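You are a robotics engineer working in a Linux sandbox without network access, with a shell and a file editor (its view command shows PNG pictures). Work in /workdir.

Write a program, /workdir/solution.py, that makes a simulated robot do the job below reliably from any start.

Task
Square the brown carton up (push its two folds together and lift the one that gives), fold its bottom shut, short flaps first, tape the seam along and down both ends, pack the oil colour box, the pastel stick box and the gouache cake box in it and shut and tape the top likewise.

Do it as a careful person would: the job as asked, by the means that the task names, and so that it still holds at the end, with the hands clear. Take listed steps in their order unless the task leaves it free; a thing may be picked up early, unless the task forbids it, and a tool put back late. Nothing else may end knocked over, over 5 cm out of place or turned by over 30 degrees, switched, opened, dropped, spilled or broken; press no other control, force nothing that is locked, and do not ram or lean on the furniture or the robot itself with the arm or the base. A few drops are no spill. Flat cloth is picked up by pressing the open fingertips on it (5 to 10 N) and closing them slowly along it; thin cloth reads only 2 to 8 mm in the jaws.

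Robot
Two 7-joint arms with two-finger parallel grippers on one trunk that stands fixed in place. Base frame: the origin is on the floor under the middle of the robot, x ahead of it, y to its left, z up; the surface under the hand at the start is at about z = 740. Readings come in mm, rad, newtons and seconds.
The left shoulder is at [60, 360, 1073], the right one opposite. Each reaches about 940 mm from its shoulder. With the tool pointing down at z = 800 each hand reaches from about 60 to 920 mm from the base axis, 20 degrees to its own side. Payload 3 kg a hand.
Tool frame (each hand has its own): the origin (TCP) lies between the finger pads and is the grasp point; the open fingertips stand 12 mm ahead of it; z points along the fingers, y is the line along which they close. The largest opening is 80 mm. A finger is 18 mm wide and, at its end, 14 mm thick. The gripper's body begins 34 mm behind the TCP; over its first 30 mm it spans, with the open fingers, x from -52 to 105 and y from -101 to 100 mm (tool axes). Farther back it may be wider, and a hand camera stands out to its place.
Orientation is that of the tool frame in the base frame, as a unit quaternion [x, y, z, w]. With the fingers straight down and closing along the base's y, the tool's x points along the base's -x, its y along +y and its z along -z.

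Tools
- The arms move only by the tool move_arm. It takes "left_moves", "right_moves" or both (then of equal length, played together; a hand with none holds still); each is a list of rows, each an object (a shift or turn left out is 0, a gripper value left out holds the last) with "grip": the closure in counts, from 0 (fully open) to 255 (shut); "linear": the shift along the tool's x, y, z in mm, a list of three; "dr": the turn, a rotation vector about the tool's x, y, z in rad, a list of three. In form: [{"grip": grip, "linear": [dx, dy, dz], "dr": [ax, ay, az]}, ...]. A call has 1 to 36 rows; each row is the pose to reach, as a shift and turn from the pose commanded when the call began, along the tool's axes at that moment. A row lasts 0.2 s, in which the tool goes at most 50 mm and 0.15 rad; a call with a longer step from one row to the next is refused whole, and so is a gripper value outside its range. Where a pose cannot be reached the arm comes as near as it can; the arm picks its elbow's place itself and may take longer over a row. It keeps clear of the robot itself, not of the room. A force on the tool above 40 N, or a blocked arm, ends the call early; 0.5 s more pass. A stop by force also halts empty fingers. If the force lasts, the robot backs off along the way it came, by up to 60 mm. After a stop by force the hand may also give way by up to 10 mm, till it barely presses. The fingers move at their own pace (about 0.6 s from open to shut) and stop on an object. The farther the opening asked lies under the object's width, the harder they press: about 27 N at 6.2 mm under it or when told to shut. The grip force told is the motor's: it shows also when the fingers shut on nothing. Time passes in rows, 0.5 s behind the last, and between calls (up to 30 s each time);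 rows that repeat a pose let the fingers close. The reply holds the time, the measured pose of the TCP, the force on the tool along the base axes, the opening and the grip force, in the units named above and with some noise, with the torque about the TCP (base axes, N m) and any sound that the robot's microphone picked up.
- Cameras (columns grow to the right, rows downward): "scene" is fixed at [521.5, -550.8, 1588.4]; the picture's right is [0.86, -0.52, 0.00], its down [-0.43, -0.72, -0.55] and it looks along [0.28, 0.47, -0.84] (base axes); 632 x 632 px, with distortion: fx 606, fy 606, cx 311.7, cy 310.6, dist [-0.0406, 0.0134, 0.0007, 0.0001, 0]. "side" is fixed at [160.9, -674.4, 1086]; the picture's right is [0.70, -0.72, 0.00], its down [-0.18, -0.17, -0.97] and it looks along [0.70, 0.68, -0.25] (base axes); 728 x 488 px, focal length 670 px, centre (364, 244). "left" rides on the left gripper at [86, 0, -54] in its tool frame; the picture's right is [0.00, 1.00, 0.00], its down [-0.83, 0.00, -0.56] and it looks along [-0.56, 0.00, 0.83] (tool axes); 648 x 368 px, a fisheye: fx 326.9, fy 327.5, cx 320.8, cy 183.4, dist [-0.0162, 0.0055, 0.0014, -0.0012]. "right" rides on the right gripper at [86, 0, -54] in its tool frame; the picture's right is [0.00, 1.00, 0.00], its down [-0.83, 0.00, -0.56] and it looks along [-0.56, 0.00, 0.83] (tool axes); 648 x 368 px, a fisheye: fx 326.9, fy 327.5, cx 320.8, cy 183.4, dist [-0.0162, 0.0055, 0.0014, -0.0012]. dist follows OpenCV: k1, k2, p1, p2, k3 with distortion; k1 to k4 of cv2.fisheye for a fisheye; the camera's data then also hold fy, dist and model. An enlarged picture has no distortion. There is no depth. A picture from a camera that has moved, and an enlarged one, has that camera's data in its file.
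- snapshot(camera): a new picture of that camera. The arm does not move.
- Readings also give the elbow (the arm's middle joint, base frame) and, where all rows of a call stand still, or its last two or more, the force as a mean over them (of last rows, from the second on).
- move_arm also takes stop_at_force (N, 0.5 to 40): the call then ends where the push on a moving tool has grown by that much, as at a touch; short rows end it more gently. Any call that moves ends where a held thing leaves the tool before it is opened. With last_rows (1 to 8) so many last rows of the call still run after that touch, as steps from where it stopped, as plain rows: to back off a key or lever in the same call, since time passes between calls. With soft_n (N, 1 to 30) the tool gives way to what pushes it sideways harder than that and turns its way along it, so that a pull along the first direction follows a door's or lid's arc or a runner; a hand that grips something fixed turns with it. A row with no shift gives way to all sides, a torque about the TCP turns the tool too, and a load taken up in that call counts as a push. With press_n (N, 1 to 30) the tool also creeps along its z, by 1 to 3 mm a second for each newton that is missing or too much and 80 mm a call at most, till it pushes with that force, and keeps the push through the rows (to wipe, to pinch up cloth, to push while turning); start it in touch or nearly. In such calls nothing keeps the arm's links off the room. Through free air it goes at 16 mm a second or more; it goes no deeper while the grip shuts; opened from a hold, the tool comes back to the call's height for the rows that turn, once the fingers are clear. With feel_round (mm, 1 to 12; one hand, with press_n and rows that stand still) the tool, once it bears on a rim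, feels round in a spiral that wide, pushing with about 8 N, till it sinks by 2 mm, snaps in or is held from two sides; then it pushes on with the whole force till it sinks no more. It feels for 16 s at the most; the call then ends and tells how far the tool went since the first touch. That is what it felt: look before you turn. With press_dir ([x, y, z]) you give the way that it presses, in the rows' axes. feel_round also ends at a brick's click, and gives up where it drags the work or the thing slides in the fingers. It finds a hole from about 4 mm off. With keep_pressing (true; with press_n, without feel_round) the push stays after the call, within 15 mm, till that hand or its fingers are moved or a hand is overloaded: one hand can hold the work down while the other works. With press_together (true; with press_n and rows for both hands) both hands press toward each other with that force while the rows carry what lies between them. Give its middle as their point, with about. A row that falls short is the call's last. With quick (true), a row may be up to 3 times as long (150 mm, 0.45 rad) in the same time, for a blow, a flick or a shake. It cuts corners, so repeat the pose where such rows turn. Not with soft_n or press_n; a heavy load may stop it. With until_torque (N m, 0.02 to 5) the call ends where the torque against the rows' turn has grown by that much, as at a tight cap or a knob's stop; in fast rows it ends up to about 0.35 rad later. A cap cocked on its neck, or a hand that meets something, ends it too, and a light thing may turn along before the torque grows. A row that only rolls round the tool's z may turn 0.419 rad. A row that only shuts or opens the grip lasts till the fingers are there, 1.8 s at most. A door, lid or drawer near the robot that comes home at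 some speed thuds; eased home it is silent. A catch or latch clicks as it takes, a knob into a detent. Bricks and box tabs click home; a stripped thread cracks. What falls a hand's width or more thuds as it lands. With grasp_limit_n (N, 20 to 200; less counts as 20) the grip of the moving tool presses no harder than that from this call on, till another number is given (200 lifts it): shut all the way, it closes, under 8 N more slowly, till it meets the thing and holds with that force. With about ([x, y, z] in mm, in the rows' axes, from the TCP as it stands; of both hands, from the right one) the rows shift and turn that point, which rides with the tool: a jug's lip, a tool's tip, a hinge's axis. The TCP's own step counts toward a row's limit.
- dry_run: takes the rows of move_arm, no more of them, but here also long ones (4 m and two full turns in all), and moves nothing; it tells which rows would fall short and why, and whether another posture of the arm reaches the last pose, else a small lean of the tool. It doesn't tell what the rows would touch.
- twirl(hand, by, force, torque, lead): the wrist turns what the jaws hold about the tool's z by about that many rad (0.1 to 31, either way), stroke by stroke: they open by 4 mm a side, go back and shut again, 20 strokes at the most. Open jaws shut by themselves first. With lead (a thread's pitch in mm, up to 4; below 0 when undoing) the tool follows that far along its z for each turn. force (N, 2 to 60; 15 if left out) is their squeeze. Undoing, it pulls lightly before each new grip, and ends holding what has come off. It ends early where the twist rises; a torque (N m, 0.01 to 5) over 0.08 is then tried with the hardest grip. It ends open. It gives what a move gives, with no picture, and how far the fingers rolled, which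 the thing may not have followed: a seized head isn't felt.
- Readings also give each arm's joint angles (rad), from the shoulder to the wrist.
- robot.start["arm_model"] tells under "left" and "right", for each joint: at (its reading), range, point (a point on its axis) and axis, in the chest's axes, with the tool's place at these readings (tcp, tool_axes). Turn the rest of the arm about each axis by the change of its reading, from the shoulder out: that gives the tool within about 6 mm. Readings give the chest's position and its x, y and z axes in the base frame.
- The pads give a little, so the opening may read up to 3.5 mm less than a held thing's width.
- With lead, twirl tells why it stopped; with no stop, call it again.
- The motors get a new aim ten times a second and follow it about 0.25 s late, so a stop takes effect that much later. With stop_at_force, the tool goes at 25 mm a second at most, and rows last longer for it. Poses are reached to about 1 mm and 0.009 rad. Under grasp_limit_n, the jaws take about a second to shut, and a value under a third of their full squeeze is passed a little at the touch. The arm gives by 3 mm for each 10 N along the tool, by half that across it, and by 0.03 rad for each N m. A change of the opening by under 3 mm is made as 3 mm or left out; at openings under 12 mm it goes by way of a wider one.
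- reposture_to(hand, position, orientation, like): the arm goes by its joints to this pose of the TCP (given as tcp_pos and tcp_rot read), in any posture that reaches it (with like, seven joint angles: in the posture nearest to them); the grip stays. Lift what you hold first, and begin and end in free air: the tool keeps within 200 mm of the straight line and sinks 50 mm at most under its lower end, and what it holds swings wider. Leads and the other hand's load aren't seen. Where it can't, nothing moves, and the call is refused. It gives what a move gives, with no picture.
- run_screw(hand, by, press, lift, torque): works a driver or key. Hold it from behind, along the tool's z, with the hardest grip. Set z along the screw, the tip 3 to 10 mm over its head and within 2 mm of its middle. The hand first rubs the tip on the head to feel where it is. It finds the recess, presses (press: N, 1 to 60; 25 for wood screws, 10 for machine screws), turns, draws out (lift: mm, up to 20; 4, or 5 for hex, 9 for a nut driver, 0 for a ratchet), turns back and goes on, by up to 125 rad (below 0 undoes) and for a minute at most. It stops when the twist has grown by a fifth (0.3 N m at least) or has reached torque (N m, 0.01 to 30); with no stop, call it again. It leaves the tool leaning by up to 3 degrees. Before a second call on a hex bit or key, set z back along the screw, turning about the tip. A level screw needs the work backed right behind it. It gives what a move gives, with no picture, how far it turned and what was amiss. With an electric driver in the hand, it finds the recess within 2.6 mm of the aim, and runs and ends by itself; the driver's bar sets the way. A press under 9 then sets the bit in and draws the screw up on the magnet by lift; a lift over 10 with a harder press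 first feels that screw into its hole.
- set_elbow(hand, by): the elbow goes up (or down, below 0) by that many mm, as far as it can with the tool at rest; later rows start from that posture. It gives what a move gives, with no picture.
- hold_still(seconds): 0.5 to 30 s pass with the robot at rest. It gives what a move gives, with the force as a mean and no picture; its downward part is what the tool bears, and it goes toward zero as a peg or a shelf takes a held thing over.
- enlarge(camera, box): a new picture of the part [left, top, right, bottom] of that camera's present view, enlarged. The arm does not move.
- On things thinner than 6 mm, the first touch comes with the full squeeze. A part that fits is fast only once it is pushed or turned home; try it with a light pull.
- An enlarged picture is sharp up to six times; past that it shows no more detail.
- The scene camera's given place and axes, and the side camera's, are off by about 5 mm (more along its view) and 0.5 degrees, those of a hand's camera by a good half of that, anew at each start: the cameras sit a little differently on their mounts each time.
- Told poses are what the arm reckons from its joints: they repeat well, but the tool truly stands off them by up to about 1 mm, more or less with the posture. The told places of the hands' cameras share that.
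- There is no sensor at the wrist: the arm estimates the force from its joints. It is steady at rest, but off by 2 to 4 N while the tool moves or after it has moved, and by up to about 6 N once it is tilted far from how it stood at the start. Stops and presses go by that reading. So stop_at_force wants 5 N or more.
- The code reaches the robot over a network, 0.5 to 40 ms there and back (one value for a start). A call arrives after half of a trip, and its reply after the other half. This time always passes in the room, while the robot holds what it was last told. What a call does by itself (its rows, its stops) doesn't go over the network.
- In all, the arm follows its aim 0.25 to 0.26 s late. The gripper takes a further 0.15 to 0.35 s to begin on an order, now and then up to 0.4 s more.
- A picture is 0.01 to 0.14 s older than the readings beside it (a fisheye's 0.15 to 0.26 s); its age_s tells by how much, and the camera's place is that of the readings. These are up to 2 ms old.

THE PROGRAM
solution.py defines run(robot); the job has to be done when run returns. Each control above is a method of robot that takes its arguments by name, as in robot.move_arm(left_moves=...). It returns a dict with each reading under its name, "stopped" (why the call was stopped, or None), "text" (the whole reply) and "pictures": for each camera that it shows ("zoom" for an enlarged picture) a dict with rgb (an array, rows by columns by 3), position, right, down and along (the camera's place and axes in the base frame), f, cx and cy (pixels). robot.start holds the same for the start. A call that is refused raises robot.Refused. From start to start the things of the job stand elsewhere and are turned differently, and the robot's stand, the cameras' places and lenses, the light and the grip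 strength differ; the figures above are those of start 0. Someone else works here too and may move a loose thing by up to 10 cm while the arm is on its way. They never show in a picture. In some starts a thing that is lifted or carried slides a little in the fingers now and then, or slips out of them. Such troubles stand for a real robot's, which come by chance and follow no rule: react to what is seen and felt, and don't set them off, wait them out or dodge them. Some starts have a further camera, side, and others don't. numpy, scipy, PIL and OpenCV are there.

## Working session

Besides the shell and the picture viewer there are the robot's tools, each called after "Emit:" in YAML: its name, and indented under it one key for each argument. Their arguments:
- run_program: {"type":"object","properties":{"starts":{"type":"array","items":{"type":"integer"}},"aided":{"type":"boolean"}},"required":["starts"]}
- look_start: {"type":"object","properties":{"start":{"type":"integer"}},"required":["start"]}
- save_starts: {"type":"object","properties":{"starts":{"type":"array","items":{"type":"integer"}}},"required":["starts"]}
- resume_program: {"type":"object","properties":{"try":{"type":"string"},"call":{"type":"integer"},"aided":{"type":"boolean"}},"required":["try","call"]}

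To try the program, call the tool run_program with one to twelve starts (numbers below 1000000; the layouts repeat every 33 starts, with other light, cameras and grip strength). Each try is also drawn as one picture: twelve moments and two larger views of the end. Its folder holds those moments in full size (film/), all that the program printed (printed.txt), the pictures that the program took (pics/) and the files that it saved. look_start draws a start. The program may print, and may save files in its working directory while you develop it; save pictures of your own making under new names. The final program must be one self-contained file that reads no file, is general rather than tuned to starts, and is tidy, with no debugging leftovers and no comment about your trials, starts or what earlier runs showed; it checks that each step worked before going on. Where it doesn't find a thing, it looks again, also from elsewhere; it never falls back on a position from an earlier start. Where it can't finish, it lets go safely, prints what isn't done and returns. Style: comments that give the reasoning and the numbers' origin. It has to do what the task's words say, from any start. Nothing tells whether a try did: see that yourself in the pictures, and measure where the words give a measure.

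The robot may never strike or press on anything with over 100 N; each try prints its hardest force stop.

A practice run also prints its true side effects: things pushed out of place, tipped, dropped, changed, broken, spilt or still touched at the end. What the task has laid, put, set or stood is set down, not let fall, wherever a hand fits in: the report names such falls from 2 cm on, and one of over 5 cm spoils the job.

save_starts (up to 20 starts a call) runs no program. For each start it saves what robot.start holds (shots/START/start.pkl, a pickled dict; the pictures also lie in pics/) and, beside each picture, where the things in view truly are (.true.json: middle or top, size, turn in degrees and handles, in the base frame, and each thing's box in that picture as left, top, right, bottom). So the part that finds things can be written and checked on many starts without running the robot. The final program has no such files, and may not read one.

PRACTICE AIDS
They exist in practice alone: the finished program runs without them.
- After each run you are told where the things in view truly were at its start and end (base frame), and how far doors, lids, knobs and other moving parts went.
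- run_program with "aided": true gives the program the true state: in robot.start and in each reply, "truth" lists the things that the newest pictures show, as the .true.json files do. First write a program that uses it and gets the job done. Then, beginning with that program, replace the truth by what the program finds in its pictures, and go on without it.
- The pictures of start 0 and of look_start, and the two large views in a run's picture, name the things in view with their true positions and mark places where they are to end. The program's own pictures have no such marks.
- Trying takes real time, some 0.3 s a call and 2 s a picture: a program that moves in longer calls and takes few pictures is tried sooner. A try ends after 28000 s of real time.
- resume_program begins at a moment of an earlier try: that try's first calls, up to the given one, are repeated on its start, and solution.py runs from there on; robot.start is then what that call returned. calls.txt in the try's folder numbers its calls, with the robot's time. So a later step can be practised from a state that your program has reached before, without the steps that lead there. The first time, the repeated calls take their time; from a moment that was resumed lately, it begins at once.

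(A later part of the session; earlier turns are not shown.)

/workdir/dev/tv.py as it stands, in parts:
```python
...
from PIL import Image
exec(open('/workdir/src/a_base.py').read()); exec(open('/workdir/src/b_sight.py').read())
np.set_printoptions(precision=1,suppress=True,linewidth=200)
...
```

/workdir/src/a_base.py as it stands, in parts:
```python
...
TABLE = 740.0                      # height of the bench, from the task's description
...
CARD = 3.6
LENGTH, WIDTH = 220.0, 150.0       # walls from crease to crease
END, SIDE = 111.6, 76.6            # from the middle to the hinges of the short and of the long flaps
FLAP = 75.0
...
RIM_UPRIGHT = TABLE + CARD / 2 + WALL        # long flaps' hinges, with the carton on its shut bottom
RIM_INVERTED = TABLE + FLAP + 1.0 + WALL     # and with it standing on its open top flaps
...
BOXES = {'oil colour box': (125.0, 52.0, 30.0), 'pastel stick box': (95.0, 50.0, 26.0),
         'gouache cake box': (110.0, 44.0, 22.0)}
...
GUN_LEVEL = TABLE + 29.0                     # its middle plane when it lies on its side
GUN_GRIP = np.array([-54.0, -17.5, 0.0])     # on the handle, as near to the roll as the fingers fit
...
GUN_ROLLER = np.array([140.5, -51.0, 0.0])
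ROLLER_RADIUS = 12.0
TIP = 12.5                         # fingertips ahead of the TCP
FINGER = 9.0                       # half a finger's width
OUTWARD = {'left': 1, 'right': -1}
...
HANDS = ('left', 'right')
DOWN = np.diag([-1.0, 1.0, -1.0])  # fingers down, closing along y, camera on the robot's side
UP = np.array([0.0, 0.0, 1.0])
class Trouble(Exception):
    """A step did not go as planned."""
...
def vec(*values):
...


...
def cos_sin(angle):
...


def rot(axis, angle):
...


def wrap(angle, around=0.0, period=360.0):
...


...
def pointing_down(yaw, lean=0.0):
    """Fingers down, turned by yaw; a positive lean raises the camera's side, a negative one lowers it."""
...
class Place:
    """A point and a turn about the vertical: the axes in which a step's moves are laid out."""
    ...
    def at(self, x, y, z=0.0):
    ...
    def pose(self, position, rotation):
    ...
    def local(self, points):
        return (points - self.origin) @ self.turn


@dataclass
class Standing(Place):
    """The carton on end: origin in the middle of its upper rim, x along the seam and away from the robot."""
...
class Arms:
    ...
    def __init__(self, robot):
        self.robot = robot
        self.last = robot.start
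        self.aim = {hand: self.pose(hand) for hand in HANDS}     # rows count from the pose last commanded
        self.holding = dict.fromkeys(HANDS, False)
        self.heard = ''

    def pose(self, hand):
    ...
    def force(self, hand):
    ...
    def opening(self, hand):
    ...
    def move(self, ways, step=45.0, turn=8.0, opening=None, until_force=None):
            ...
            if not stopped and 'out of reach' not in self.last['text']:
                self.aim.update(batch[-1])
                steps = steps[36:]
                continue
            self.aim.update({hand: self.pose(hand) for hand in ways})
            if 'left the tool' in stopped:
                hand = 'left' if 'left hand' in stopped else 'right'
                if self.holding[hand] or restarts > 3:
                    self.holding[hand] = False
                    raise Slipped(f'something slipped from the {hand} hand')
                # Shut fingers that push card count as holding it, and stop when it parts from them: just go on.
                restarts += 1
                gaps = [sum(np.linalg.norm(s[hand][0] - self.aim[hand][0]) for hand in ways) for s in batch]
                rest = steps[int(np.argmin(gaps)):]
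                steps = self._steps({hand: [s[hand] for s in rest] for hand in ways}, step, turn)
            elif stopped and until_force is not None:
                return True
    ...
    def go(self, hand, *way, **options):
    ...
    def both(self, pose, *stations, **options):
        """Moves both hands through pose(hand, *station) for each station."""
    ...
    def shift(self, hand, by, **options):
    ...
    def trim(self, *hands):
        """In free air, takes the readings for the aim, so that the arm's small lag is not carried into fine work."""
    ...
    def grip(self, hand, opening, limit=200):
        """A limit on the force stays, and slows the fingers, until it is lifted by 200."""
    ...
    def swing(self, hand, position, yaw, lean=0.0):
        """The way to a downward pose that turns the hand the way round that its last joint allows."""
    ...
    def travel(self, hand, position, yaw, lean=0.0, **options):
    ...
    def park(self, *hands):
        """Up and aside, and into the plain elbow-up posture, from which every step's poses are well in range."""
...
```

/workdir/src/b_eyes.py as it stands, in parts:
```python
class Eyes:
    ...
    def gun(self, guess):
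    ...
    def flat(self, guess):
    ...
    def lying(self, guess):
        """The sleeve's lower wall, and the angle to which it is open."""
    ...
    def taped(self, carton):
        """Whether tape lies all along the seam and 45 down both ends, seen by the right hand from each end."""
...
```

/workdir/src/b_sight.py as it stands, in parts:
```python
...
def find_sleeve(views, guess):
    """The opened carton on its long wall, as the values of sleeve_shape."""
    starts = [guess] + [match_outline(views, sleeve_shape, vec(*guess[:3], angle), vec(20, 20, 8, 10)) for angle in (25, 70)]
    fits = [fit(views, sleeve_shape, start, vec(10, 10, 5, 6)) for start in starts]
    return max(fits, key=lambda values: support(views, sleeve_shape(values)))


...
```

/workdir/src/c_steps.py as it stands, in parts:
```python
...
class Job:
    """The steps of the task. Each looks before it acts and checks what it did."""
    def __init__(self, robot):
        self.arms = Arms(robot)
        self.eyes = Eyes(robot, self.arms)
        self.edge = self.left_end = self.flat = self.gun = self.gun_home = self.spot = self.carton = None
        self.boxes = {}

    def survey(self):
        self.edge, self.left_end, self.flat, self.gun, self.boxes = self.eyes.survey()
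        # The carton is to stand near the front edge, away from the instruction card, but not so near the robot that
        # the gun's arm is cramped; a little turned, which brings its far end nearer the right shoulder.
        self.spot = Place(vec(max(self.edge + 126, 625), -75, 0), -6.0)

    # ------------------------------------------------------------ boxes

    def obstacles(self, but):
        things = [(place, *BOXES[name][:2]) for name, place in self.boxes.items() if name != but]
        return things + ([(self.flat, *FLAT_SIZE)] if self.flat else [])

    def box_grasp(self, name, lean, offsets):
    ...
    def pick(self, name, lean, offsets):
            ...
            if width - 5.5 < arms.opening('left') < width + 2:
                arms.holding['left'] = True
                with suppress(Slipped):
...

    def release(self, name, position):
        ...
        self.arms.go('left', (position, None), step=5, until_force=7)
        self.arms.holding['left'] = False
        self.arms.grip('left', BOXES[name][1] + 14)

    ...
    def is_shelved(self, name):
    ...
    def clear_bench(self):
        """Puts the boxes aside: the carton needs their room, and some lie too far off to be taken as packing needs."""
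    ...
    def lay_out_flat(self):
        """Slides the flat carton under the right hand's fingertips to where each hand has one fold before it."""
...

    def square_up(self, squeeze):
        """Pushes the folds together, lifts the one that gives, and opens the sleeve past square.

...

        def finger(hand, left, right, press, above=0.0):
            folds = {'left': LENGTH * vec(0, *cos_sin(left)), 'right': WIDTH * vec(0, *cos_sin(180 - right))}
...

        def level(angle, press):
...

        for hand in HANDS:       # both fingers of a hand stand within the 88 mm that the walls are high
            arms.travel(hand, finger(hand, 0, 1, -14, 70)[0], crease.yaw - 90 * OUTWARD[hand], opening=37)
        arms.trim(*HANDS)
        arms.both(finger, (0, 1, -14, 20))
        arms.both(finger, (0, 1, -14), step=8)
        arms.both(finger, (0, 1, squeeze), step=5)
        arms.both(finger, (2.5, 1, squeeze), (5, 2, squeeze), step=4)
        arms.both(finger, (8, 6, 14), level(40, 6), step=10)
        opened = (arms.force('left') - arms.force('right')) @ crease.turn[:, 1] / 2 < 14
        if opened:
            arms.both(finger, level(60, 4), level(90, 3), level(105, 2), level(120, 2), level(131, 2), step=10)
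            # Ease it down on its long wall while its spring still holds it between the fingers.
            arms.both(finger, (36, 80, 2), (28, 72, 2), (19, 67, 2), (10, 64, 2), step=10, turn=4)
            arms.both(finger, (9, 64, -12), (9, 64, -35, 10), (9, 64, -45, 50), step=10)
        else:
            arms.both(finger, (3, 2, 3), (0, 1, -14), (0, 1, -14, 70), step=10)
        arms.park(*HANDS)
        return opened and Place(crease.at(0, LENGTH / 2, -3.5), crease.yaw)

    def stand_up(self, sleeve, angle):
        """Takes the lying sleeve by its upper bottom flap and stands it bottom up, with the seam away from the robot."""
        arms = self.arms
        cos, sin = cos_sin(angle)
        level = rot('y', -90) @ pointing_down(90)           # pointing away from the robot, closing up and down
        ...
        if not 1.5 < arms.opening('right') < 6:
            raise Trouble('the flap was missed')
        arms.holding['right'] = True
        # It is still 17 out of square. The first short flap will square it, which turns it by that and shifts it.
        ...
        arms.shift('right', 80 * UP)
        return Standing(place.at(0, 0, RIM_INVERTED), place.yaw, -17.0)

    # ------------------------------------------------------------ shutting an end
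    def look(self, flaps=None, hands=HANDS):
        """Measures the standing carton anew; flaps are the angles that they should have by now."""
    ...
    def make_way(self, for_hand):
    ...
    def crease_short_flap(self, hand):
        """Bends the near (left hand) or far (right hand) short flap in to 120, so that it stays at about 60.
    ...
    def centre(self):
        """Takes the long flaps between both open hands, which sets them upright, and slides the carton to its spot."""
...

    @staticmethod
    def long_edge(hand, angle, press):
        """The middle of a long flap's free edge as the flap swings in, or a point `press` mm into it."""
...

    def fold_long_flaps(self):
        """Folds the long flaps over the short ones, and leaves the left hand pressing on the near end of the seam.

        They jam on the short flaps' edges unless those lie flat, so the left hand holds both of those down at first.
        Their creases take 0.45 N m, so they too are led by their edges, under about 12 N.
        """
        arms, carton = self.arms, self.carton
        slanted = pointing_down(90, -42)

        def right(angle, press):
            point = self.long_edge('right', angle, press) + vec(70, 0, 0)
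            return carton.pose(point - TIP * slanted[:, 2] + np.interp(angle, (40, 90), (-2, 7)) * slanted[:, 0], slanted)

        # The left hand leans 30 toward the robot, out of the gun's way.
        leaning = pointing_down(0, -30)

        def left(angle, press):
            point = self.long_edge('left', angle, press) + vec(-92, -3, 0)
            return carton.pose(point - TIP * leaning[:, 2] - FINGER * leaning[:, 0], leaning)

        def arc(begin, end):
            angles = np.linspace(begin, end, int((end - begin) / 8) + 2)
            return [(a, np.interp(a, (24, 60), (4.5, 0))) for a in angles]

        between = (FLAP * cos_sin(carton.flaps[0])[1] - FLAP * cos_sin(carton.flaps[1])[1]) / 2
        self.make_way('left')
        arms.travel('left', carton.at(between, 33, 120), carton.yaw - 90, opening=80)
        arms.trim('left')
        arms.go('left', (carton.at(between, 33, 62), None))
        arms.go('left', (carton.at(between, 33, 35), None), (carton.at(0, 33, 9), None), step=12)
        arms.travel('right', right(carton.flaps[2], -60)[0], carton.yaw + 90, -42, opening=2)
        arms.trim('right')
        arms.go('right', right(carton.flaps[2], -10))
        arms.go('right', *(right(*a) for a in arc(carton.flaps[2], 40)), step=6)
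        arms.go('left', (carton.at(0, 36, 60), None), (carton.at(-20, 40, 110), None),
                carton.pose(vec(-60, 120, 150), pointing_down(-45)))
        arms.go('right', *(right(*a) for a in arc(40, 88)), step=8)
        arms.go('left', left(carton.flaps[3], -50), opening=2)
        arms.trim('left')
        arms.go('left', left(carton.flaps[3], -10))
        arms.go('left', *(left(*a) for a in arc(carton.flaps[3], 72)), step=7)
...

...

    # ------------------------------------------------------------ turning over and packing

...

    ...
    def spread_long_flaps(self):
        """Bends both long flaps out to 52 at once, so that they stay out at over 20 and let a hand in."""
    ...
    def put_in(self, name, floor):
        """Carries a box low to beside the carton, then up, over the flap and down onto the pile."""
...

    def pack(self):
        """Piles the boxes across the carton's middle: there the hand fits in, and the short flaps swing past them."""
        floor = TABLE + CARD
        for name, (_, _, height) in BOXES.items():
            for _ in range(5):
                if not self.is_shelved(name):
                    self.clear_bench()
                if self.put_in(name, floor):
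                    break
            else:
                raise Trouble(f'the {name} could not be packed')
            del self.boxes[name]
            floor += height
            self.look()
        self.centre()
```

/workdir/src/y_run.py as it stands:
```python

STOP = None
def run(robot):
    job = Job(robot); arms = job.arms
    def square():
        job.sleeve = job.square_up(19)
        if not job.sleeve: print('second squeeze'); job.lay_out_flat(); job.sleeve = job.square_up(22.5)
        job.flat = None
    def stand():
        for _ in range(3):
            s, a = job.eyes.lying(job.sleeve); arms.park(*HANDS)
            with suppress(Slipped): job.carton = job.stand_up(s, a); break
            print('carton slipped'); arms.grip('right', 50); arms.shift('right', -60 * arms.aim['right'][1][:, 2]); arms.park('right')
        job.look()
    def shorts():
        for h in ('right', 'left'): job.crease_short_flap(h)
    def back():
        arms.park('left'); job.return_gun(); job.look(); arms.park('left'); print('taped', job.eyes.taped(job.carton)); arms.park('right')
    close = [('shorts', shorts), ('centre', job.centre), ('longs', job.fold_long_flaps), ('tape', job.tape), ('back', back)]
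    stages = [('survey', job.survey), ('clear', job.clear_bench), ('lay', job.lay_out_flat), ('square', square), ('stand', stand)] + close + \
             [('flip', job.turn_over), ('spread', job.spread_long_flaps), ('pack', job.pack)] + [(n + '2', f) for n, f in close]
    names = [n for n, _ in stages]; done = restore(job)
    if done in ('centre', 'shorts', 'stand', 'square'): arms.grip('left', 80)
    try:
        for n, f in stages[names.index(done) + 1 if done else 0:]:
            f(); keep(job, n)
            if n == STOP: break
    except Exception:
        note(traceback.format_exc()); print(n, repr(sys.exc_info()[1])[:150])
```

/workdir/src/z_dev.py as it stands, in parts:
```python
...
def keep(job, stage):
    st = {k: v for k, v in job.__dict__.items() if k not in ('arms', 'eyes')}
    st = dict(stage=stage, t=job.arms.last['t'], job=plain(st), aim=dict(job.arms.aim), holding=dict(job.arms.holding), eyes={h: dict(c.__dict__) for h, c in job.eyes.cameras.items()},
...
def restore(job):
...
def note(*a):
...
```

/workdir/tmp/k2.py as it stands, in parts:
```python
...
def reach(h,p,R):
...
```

View /workdir/tmp/a.png

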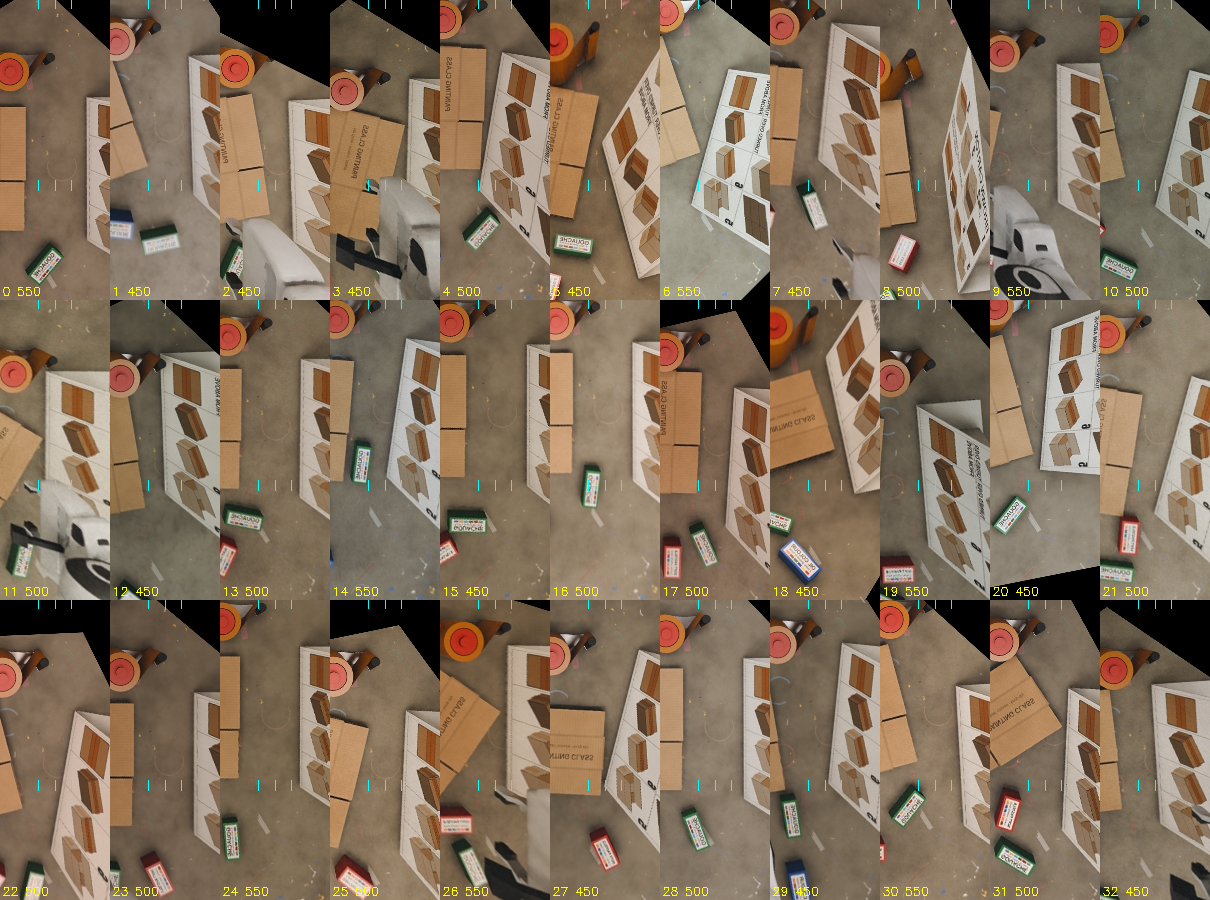

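```bash
cd /workdir && cp -r src tmp/src_066 && python3 - <<'EOF'
s=open('src/c_steps.py').read()
a=s.index("    @staticmethod\n    def long_edge"); b=s.index("    # ------------------------------------------------------------ turning over and packing")
new='''    def fold_long_flaps(self):
        """Folds the long flaps flat, one after the other. They come back to about 50, and keep the short ones down.

        They jam on the short flaps' edges unless those lie flat, so the left hand holds both of those down at first.
        Their creases take 0.45 N m, so they too are led by their edges, under about 12 N.
        """
        arms, carton = self.arms, self.carton
        near, far, right, left = carton.flaps

        def on_edge(hand, angle, press):
            side, (cos, sin), reach = OUTWARD[hand], cos_sin(angle), FLAP + 1 - press
            rotation = pointing_down(-90 * side, -42)
            # The right hand works toward the far end, past the left one. The edge rolls over the fingertips by 9.
            point = vec(35 - 35 * side, side * (SIDE - reach * sin + CARD / 2 * cos), reach * cos + CARD / 2 * sin)
            return carton.pose(point - rotation @ vec(np.interp(angle, (40, 90), (2, -7)), 0, TIP), rotation)

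        def lead(hand, begin, end):
            angles = np.linspace(begin, end, int(abs(end - begin) / 8) + 2)
            arms.go(hand, *(on_edge(hand, a, np.interp(a, (24, 60), (4.5, 0))) for a in angles), step=7)

        def take_up(hand, begin, end):
            arms.travel(hand, on_edge(hand, begin, -60)[0], carton.yaw - 90 * OUTWARD[hand], -42, opening=2)
            arms.trim(hand)
            arms.go(hand, on_edge(hand, begin, -10))
            lead(hand, begin, max(begin, end))

        def let_go(hand):
            arms.go(hand, *(on_edge(hand, a, 0) for a in (78, 68, 58)), on_edge(hand, 45, -4), on_edge(hand, 35, -15), step=10)
            arms.shift(hand, -100 * arms.aim[hand][1][:, 2])

        self.make_way('left')
        if right < 30:
            between = FLAP * (cos_sin(near)[1] - cos_sin(far)[1]) / 2
            arms.travel('left', carton.at(between, 33, 120), carton.yaw - 90, opening=80)
            arms.trim('left')
            arms.go('left', (carton.at(between, 33, 62), None))
            arms.go('left', (carton.at(between, 33, 35), None), (carton.at(0, 33, 9), None), step=12)
        take_up('right', right, 40)
        if right < 30:
            arms.go('left', (carton.at(0, 36, 60), None), (carton.at(0, 40, 110), None), (carton.at(0, 120, 150), None))
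        lead('right', max(right, 40), 88)
        take_up('left', left, 60)           # meanwhile the right hand's pressure keeps the carton from sliding
        let_go('right')
        lead('left', max(left, 60), 88)
        let_go('left')
        self.look([88, 88, 50, 50])

    def hold_seam(self):
        """Presses both long flaps flat at the near end, a fingertip on each, with the hand leaning out of the gun's way."""
        arms, carton = self.arms, self.carton
        rotation = pointing_down(0, -30)

        def at_height(z):
            return carton.pose(vec(-92, 0, z) - rotation @ vec(FINGER, 0, TIP), rotation)

        cos, sin = cos_sin(carton.flaps[2:].min())
        arms.travel('left', at_height(FLAP * cos + 50)[0], carton.yaw, -30, opening=max(2 * (SIDE - FLAP * sin) + 24, 46))
        arms.trim('left')
        arms.go('left', at_height(FLAP * cos + 10))
        arms.go('left', at_height(min(FLAP * cos + 5, 20)), step=8)
        arms.go('left', at_height(-5), step=5, opening=46)      # about 18 N
        self.look([90, 90, 90, 90], ['right'])

    # ------------------------------------------------------------ taping

    def gun_raised(self, share):
        """The right hand's pose as it rolls the gun up from its side, about its nose, which stays on the bench.

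        Lifted flat, the gun would twist in the fingers under its own weight. The handle rises by 26 degrees, to keep
        the hand's body off the bench, and swings toward the carton, to keep the wrist within reach.
        """
        home, foot = self.gun_home, GUN_ROLLER + (TABLE - GUN_LEVEL) * UP
        turn = rot('z', home.yaw - 40 * share) @ rot('y', 26 * share) @ rot('x', 72 * share)
        return home.at(*foot) + 9 * np.hypot(*turn[2, :2]) * UP + turn @ (GUN_GRIP - foot), turn @ DOWN

    def grasp_gun(self):
        """Takes the gun by its handle, and draws it back to its own place if it has left that."""
        arms = self.arms
        for _ in range(6):
            arms.travel('right', self.gun.at(*GUN_GRIP) + 190 * UP, self.gun.yaw, opening=60)
            expected, self.gun = self.gun, self.eyes.gun(self.gun)
            if not self.gun.is_near(expected, 25, 15):
                continue
            self.gun_home = self.gun_home or self.gun
            grasp = self.gun.at(*GUN_GRIP)
            arms.travel('right', grasp + 45 * UP, self.gun.yaw)
            arms.trim('right')
            if not arms.go('right', (grasp, pointing_down(self.gun.yaw)), step=10, until_force=20):
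                arms.grip('right', 0)       # the roller is 200 from the fingers: they need all their force
                if 18 < arms.opening('right') < 26:
                    arms.holding['right'] = True
                    if self.gun is not self.gun_home:
                        arms.go('right', *arms.swing('right', self.gun_raised(0)[0] + 2 * UP, self.gun_home.yaw), step=20, turn=5)
                    return
                arms.grip('right', 60)
            arms.go('right', (grasp + 110 * UP, None))
        raise Trouble('the tape gun could not be picked up')

    def release_gun(self):
        arms = self.arms
        arms.go('right', (self.gun_home.at(*GUN_GRIP), None), step=3, until_force=8)
        arms.holding['right'] = False
        arms.grip('right', 60)
        arms.shift('right', 150 * UP)
        self.gun, self.gun_home = self.gun_home, None

    def return_gun(self):
        """Carries the gun low round the carton, sets its nose down and rolls it onto its side, as it lay."""
        arms, upright = self.arms, self.gun_raised(1)
        position, rotation = arms.aim['right']
        arms.go('right', (vec(position[0], min(position[1], self.carton.origin[1] - 190), position[2]), None),
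                (upright[0] + 50 * UP, upright[1]), step=35, turn=7)
        arms.go('right', *map(self.gun_raised, np.linspace(1, 0.05, 10)), step=20)
        self.release_gun()

    def tape(self):
        """Draws the gun up the far wall, along the seam and down the near wall, and tips it onto its blade.

        The tape takes hold from about 3 N on. The roller is given 10, of which a weak grip passes on only half on
        the walls, where the gun then gives in the fingers. It is lifted round the two edges, on which it would jam;
        the tape spans those few millimetres by itself.
        """
        arms, was_shut = self.arms, self.carton.flaps.min() > 80
        self.hold_seam()
        carton = self.carton
        wall, top, tail = END + CARD / 2, CARD / 2, 60.0
        lever = GUN_ROLLER - GUN_GRIP

        def gun_at(x, z, pitch, y=-3.0):
            turn = rot('y', pitch) @ rot('x', 90)
            return carton.pose(vec(x, y, z) - turn @ lever, turn @ DOWN)

        def give(pitch, load):
            """The arm gives 0.3 mm/N, and through the gun's long lever 1.16 mm/N more across that lever."""
            across = vec(*cos_sin(pitch + 9.8)[::-1])
            return 0.3 * load + 1.16 * across * (across @ load)

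        def rolling(x, z, normal, pitch, push=10.0, drag=3.0):
            """The roller pressed on the point (x, z), whose normal stands `normal` degrees up from +x."""
            cos, sin = cos_sin(normal)
            load = push * vec(cos, sin) + drag * vec(sin, -cos)
            return gun_at(*(vec(x, z) + ROLLER_RADIUS * vec(cos, sin) - give(pitch, load)), pitch)

        def bear_on(x, z, normal, pitch, least):
            """Presses until the push is felt to be right, in case the gun sits in the fingers otherwise than thought."""
            nonlocal lever
            cos, sin = cos_sin(normal)
            for _ in range(5 if sin > 0.5 else 2):
                arms.go('right', rolling(x, z, normal, pitch, drag=0), step=5)
                push = (arms.force('right') - unloaded) @ carton.turn @ vec(cos, 0, sin)
                if least < push < 14:
                    return
                deeper = np.clip(0.8 * (10 - push) * give(pitch, vec(cos, sin)) @ vec(cos, sin), -6, 5)
                lever = lever + deeper * vec(cos, 0, sin) @ rot('y', pitch) @ rot('x', 90)

        def pin(x, y, z, lean):
            rotation = pointing_down(-90, -lean)
            return carton.pose(vec(x, y, z) - rotation @ vec(FINGER, 0, TIP), rotation)

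        self.grasp_gun()
        arms.go('right', *map(self.gun_raised, np.linspace(0.1, 1, 10)), step=20)
        low = TABLE + 45 - carton.origin[2]
        arms.go('right', (arms.aim['right'][0] + 30 * UP, None), gun_at(110, low, 45, -230),
                gun_at(138, 3 - tail, 85, -120), gun_at(140, 3 - tail, 85), step=35, turn=7)
        unloaded, arms.heard = arms.force('right'), ''
        bear_on(wall, 3 - tail, 0, 85, 3)
        arms.go('right', rolling(wall, -5, 0, 85), gun_at(wall + 5, 4, 85), gun_at(wall + 9, 17, 85),
                gun_at(wall - 8, 19, 85), step=6)
        bear_on(wall - 8, top, 90, 85, 7)
        arms.heard = ''
        arms.go('right', rolling(-20, top, 90, 85), step=8)
        if 'rip' not in arms.heard and not was_shut:
            raise Trouble('no tape came off the roll')
        # The tape holds the flaps now. The left hand clears the seam and pins the carton down beside it.
        arms.shift('left', vec(-10, 0, 30))
        arms.go('left', carton.pose(vec(-110, 130, 90), rot('x', -25) @ pointing_down(-45)), pin(0, 110, 60, 45),
                pin(0, 56, 12, 45), opening=2)
        arms.go('left', pin(0, 56, -3, 45), step=6)
        # Laid flatter, the gun reaches down the near wall with its handle clear of the carton.
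        arms.go('right', *(rolling(-20 - 8 * i, top, 90, 85 - 5 * i) for i in range(1, 11)), step=25)
        # From the middle, with both fingertips and about 18 N, the left hand can hold the carton against the roller.
        arms.go('left', pin(0, 56, 20, 45), pin(45, 0, 15, 8), opening=80)
        arms.go('left', pin(45, 0, -7, 8), step=6)
        arms.go('right', rolling(-wall, top, 90, 35), gun_at(-wall - 28, 10, 35), gun_at(-wall - 24, -9, 35), step=6)
        bear_on(-wall, -9, 180, 35, 3)
        arms.go('right', rolling(-wall, -tail, 180, 35, 12), step=6)
        arms.heard = ''
        for pitch in (44, 48, 52, 56, 60):
            arms.go('right', rolling(-wall, -tail, 180, pitch, 8, 0), step=8, turn=2.3)
            if 'snap' in arms.heard:
                break
        arms.go('right', gun_at(-150, -tail, 42), step=15)
        arms.go('left', pin(45, 0, 30, 8), pin(0, 200, 120, 8))
        # Not over the floor, where a slip would lose the gun: up, and along the carton's right side.
        arms.go('right', gun_at(-150, 25, 60), gun_at(-110, 25, 60, -130), gun_at(20, low + 30, 45, -200), step=30)
        self.return_gun()

'''
s=s[:a]+new+s[b:]
open('src/c_steps.py','w').write(s)
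s=open('src/a_base.py').read()
s=s.replace('''        return (points - self.origin) @ self.turn
''','''        return (points - self.origin) @ self.turn

    def is_near(self, other, distance, angle):
        return np.linalg.norm((self.origin - other.origin)[:2]) < distance and abs(wrap(self.yaw - other.yaw)) < angle
''')
open('src/a_base.py','w').write(s)
s=open('src/y_run.py').read()
s=s.replace("arms.park('left'); job.return_gun(); job.look()","job.look()")
open('src/y_run.py','w').write(s)
EOF
cat dev/mock.py | head -70; dev/callat 066:100 centre
```

```text
# mock.py RUN : plays solution.py against a kinematic stub that hands out RUN's pictures (catches Python errors only)
import sys,os,glob,pickle,numpy as np,shutil
from scipy.spatial.transform import Rotation as Ro
run=sys.argv[1]; shutil.rmtree('/workdir/tmp/mock',ignore_errors=True); os.makedirs('/workdir/tmp/mock'); os.chdir('/workdir/tmp/mock')
ns={}; exec(compile(open('/workdir/solution.py').read(),'solution.py','exec'),ns)
pics=[(p,o['truth']) for f in sorted(glob.glob(f'/workdir/runs/{run}/obs/*.pkl')) for o in [pickle.load(open(f,'rb'))] for p in o['pics']]
class R:
    class Refused(Exception): pass
    def __init__(s):
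        s.p={'left':np.array([570.,208,978]),'right':np.array([540.,-200,1077])}; s.r={h:np.diag([-1.,1,-1]) for h in s.p}; s.o={h:80. for h in s.p}; s.t=0; s.k=0; s.start=s.reply(); s.calls=0
    def reply(s):
        d=dict(t=s.t,stopped=None,text='heard: snap')
        for h,sd in (('left',1),('right',-1)):
            v=s.p[h]-ns['SHOULDER'][h]; q7=sd*((np.degrees(np.arctan2(s.r[h][1,1],s.r[h][0,1]))-90-np.degrees(np.arctan2(v[1],v[0]))))
            d.update({h+'_tcp_pos':s.p[h].tolist(),h+'_tcp_rot':Ro.from_matrix(s.r[h]).as_quat().tolist(),h+'_contact_force':[0,0,0],h+'_moment':[0,0,0],h+'_opening':s.o[h],h+'_grasp_force':0,h+'_joint angles':[0,0,0,2,0,1,np.radians((q7+225)%360-225)]})
        return d
    def move_arm(s,**a):
        s.calls+=1
        for h in s.p:
            rows=a.get(h+'_moves')
            if not rows: continue
            assert len(rows)<=36
            l=np.array([[0,0,0]]+[r.get('linear',[0,0,0]) for r in rows]); q=Ro.from_rotvec([[0,0,0]]+[r.get('dr',[0,0,0]) for r in rows])
            assert np.linalg.norm(np.diff(l,axis=0),axis=1).max()<=50 and (q[:-1].inv()*q[1:]).magnitude().max()<=.15
            s.p[h]=s.p[h]+s.r[h]@l[-1]; s.r[h]=s.r[h]@q[-1].as_matrix(); s.t+=.2*len(rows)/sum(k.endswith('moves') for k in a)
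            if 'grip' in rows[-1]:
                g=rows[-1]['grip']; s.o[h]=80*(1-g/255) if g<255 else (s.o[h]-21 if h=='left' else 3 if s.o[h]<55 else 22)
        s.t+=.5; return s.reply()
    def hold_still(s,seconds): s.t+=seconds; return s.reply()
    def reposture_to(s,hand,position,orientation,like=None): s.p[hand]=np.array(position); s.r[hand]=Ro.from_quat(orientation).as_matrix(); return s.reply()
    def snapshot(s,camera):
        c=s.p[camera]+s.r[camera]@[86,0,-54]
        i=min((i for i,(p,_) in enumerate(pics) if p['hand']==camera),key=lambda i: np.linalg.norm(pics[i][0]['position']-c)+60*np.linalg.norm(pics[i][0]['right']-s.r[camera][:,1])+(i-s.k)*(12 if i>s.k else -40)+30*(i==s.k))
        s.k=i; return dict(pictures={camera:pics[i][0]},truth=list(pics[i][1].values()))
Eyes,Place=ns['Eyes'],ns['Place']; seen={}
def ideal(kind,f):
    f0=getattr(Eyes,kind)
    def g(self,*a):
        seen[kind]=seen.get(kind,0)+1
        if seen[kind]<3:
            try: f0(self,*a)
            except ns['Trouble'] as e: print('(mock)',kind,e)
        return f(*a)
    setattr(Eyes,kind,g)
for k,f in dict(box=lambda n,g,*a:g,gun=lambda g,*a:g,flat=lambda g,*a:g,standing=lambda g,*a:g,lying=lambda g,*a:(g,70),taped=lambda *a:True,packed=lambda n,c,fl,*a:Place(np.r_[c.origin[:2],fl+ns['BOXES'][n][2]],c.yaw+90)).items(): ideal(k,f)
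r=R(); ns['run'](r); print('mock ended t',round(r.t),'calls',r.calls)
runs/066_start100 t=266.8
159 265.8 s move_arm
160 266.8 s hold_still
161 266.8 s snapshot
162 266.9 s snapshot
```

```bash
cd /workdir && sed -i "s/text='heard: snap'/text='heard: rip, snap'/" dev/mock.py && python3 - <<'EOF'
s=open('src/c_steps.py').read()
s=s.replace('''        self.edge = self.left_end = self.flat = self.gun = self.gun_home = self.spot = self.carton = None
        self.boxes = {}
''','''        self.edge = self.left_end = self.spot = None
        self.flat = self.sleeve = self.carton = None      # the carton while it is flat, lies open, stands
        self.gun = self.gun_home = None                   # the gun, and its own place while it is away from there
        self.boxes = {}                                   # those that are not packed yet
        self.squeeze = 19.0                               # mm by which each hand pushes into its fold: about 28 N
        self.passes = 0                                   # of the gun over the seam at hand
''')
s=s.replace('''    # ------------------------------------------------------------ boxes
''','''    def back_off(self):
        """Sets down what the hands hold and takes them out of the way, so that a step can begin afresh."""
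        arms = self.arms
        for hand in HANDS:
            with suppress(Trouble):
                if arms.holding[hand] == 'gun':
                    arms.shift(hand, max(self.carton.origin[2] + 260 - arms.aim[hand][0][2], 0) * UP, step=25)
                    self.return_gun()
                elif arms.holding[hand]:
                    arms.shift(hand, (TABLE + 14 - arms.aim[hand][0][2]) * UP, step=5, until_force=7)
                    arms.holding[hand] = None
                    arms.grip(hand, min(arms.opening(hand) + 25, 80))
            with suppress(Trouble):
                arms.shift(hand, -60 * arms.aim[hand][1][:, 2], step=20)
            with suppress(Trouble):
                arms.park(hand)

    # ------------------------------------------------------------ boxes
''')
s=s.replace("arms.holding['left'] = True","arms.holding['left'] = name").replace("arms.holding['left'] = False","arms.holding['left'] = None")
s=s.replace("""            raise Trouble('the flap was missed')
        arms.holding['right'] = True""","""            arms.grip('right', 50)
            raise Trouble('the flap was missed')
        arms.holding['right'] = 'carton'""").replace("arms.holding['right'] = True","arms.holding['right'] = 'gun'").replace("arms.holding['right'] = False","arms.holding['right'] = None")
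# squaring from any angle
a=s.index("    def square_up(self, squeeze):"); b=s.index("        def finger(hand, left, right, press")
s=s[:a]+'''    def square_up(self, angle):
        """Pushes the folds together, lifts the one that gives, and opens the sleeve from this angle to past square.

        A crease springs back to about half of its largest bend, so the sleeve is opened far past 90. For that it
        rests on its lower middle crease as a diamond; its two lower walls rise by `left` and `right` degrees.
        """
        arms = self.arms
        crease = Place(self.sleeve.at(0, -LENGTH / 2, 3.5), self.sleeve.yaw)

'''+s[b:]
a=s.index("        for hand in HANDS:       # both fingers of a hand"); b=s.index("    def stand_up(")
s=s[:a]+'''        for hand in HANDS:       # both fingers of a hand stand within the 88 mm that the walls are high
            above, rotation = finger(hand, 0, angle, -14, 70)
            arms.travel(hand, above, crease.yaw - 90 * OUTWARD[hand], np.degrees(np.arcsin(rotation[2, 0])), opening=37)
        arms.trim(*HANDS)
        arms.both(finger, (0, angle, -14, 20))
        arms.both(finger, (0, angle, -14), step=8)
        if self.flat:
            arms.both(finger, (0, 1, self.squeeze), step=5)
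            arms.both(finger, (2.5, 1, self.squeeze), (5, 2, self.squeeze), step=4)
            arms.both(finger, (8, 6, 14), level(40, 6), step=10)
            if (arms.force('left') - arms.force('right')) @ crease.turn[:, 1] / 2 > 14:
                arms.both(finger, (3, 2, 3), (0, 1, -14), (0, 1, -14, 70), step=10)
                self.squeeze = min(self.squeeze + 2.5, 23.5)      # the hands stop at 40 N
                return
        else:
            arms.both(finger, (0, angle + 5, 6), level(angle + 20, 5), step=8)
        arms.both(finger, *(level(a, np.interp(a, (60, 105), (4, 2))) for a in (60, 90, 105, 120, 131) if a > angle + 20), step=10)
        # Ease it down on its long wall while its spring still holds it between the fingers.
        arms.both(finger, (36, 80, 2), (28, 72, 2), (19, 67, 2), (10, 64, 2), step=10, turn=4)
        arms.both(finger, (9, 64, -12), (9, 64, -35, 10), (9, 64, -45, 50), step=10)

'''+s[b:]
s=s.replace('''    def stand_up(self, sleeve, angle):
        """Takes the lying sleeve by its upper bottom flap and stands it bottom up, with the seam away from the robot."""
        arms = self.arms
''','''    def stand_up(self, angle):
        """Takes the lying sleeve by its upper bottom flap and stands it bottom up, with the seam away from the robot."""
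        arms, sleeve = self.arms, self.sleeve
''')
s=s.replace('''        return Standing(place.at(0, 0, RIM_INVERTED), place.yaw, -17.0)
''','''        self.carton = Standing(place.at(0, 0, RIM_INVERTED), place.yaw, -17.0)

    def erect(self):
        for _ in range(6):
            if self.carton:
                return self.look()
            angle = 2.0
            if self.sleeve:
                self.sleeve, angle = self.eyes.lying(self.sleeve)
                self.flat = Place(self.sleeve.at(0, -WIDTH / 2), self.sleeve.yaw) if angle < 9 else None
                self.arms.park(*HANDS)
            if self.flat:
                self.lay_out_flat()
                self.sleeve, angle = Place(self.flat.at(0, WIDTH / 2), self.flat.yaw), 1.0
            if angle < 60:
                self.square_up(angle)
                self.arms.park(*HANDS)
            else:
                self.stand_up(angle)
        raise Trouble('the carton does not open')
''')
s=s.replace('''        self.return_gun()

    # ------------------------------------------------------------ turning''','''        self.passes += 1
        self.return_gun()

    def shut_and_tape(self):
        """Does what the upper end needs next, as it is seen, until it is taped."""
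        for _ in range(12):
            if self.gun_home:                 # it has slipped
                self.grasp_gun()
                self.release_gun()
            near, far, right, left = self.carton.flaps
            if min(right, left) > 80:         # nothing but tape keeps them so flat
                self.arms.park('left')
                if self.eyes.taped(self.carton):
                    break
                if self.passes > 2:
                    print('The tape does not show all along the seam and down both ends.')
                    break
            if min(right, left) > 35:
                self.tape()
                self.look()
            elif right > 30:
                self.fold_long_flaps()
            elif min(near, far) < 50:
                self.crease_short_flap('right' if far < 50 else 'left')
            else:
                self.centre()
                self.fold_long_flaps()
        else:
            raise Trouble('the flaps do not stay shut')
        self.passes = 0
        self.arms.park(*HANDS)

    # ------------------------------------------------------------ turning''')
s=s.replace('''        arms, carton = self.arms, self.carton
        before = 849.0''','''        arms, carton = self.arms, self.carton
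        if carton.origin[2] == RIM_UPRIGHT:
            return
        before = 849.0''')
a=s.index("    def pack(self):")
s=s[:a]+'''    def pack(self):
        """Piles the boxes across the carton's middle: there the hand fits in, and the short flaps swing past them."""
        for _ in range(16):
            if not self.boxes:
                return self.centre()
            name = next(iter(self.boxes))
            floor = TABLE + CARD + sum(size[2] for other, size in BOXES.items() if other not in self.boxes)
            if self.carton.flaps[2:].max() > -17:
                self.spread_long_flaps()
            elif not self.is_shelved(name):
                self.clear_bench()
            else:
                if self.put_in(name, floor):
                    del self.boxes[name]
                self.look()
        raise Trouble('the boxes could not be packed')
'''
open('src/c_steps.py','w').write(s)
s=open('src/a_base.py').read()
s=s.replace("self.holding = dict.fromkeys(HANDS, False)","self.holding = dict.fromkeys(HANDS)").replace("self.holding[hand] = False","self.holding[hand] = None")
open('src/a_base.py','w').write(s)
s=open('src/b_sight.py').read()
s=s.replace("for angle in (25, 70)]","for angle in (5, 35, 70)]")
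open('src/b_sight.py','w').write(s)
open('src/d_run.py','w').write('''

def run(robot):
    job = Job(robot)
    steps = [('finding the things', job.survey), ('making room', job.clear_bench), ('squaring the carton up', job.erect),
             ('shutting and taping its bottom', job.shut_and_tape), ('turning it over', job.turn_over),
             ('packing the boxes', job.pack), ('shutting and taping its top', job.shut_and_tape)]
    for index, (name, step) in enumerate(steps):
        for attempt in range(6):
            try:
                if attempt and job.carton:
                    job.look()
                step()
                break
            except (Trouble, robot.Refused) as trouble:
                print(f'While {name}: {trouble}')
                job.back_off()
        else:
            print('Not done: ' + ', '.join(name for name, _ in steps[index:]) + '.')
            return
    print('The carton is packed, shut and taped.')
''')
open('src/y_run.py','w').write('''
STOP = None
def staged(name):
    f0 = getattr(Job, name)
    def f(self, *a):
        try: out = f0(self, *a)
        except Stop: raise
        except Exception:
            if name in TOP: note(''.join(traceback.format_exc().splitlines(True)[-7:]))
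            raise
        self.done = getattr(self, 'done', []) + [name]
        keep(self, name)
        if name == STOP: raise Stop
        return out
    setattr(Job, name, f)
class Stop(BaseException): pass
TOP = ('survey', 'clear_bench', 'erect', 'shut_and_tape', 'turn_over', 'pack')
for _n in TOP + ('square_up', 'crease_short_flap', 'centre', 'fold_long_flaps', 'hold_seam', 'tape', 'spread_long_flaps', 'put_in', 'back_off'): staged(_n)
_run, _init = run, Job.__init__
def run(robot):
    def init(self, robot):
        _init(self, robot); restore(self); todo = list(TOP[:5]) + ['pack', 'shut_and_tape']; skip = []
        for n in getattr(self, 'done', []):
            if n == todo[0]: skip.append(todo.pop(0))
        for n in set(skip):
            def once(n=n):
                if n in skip: return skip.remove(n)
                return getattr(Job, n)(self)
            self.__dict__[n] = once
        if skip and getattr(self, 'done')[-1] in ('tape', 'back_off', 'put_in', 'hold_seam') and self.carton: self.look()
    Job.__init__ = init
    with suppress(Stop): _run(robot)
''')
s=open('src/z_dev.py').read()
s=s.replace("if k not in ('arms', 'eyes')}","if k not in ('arms', 'eyes') and not callable(v)}")
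open('src/z_dev.py','w').write(s)
s=open('dev/m').read().replace("c_steps.py z_dev.py","c_steps.py d_run.py z_dev.py")
open('dev/m','w').write(s)
s=open('dev/mock.py').read().replace("lying=lambda g,*a:(g,70)","lying=lambda g,*a:(g,70)").replace("standing=lambda g,*a:g","standing=lambda g,*a:g")
open('dev/mock.py','w').write(s)
EOF
dev/m && python3 dev/mock.py 063_start18 2>&1 | tail -8; grep "==" tmp/mock/log.txt | awk '{print $3}' | tr '\n' ' '
```

```text
The carton is packed, shut and taped.
mock ended t 605 calls 324
survey clear_bench square_up erect crease_short_flap crease_short_flap centre fold_long_flaps hold_seam tape shut_and_tape turn_over spread_long_flaps put_in put_in put_in centre pack crease_short_flap crease_short_flap centre fold_long_flaps hold_seam tape shut_and_tape 
```

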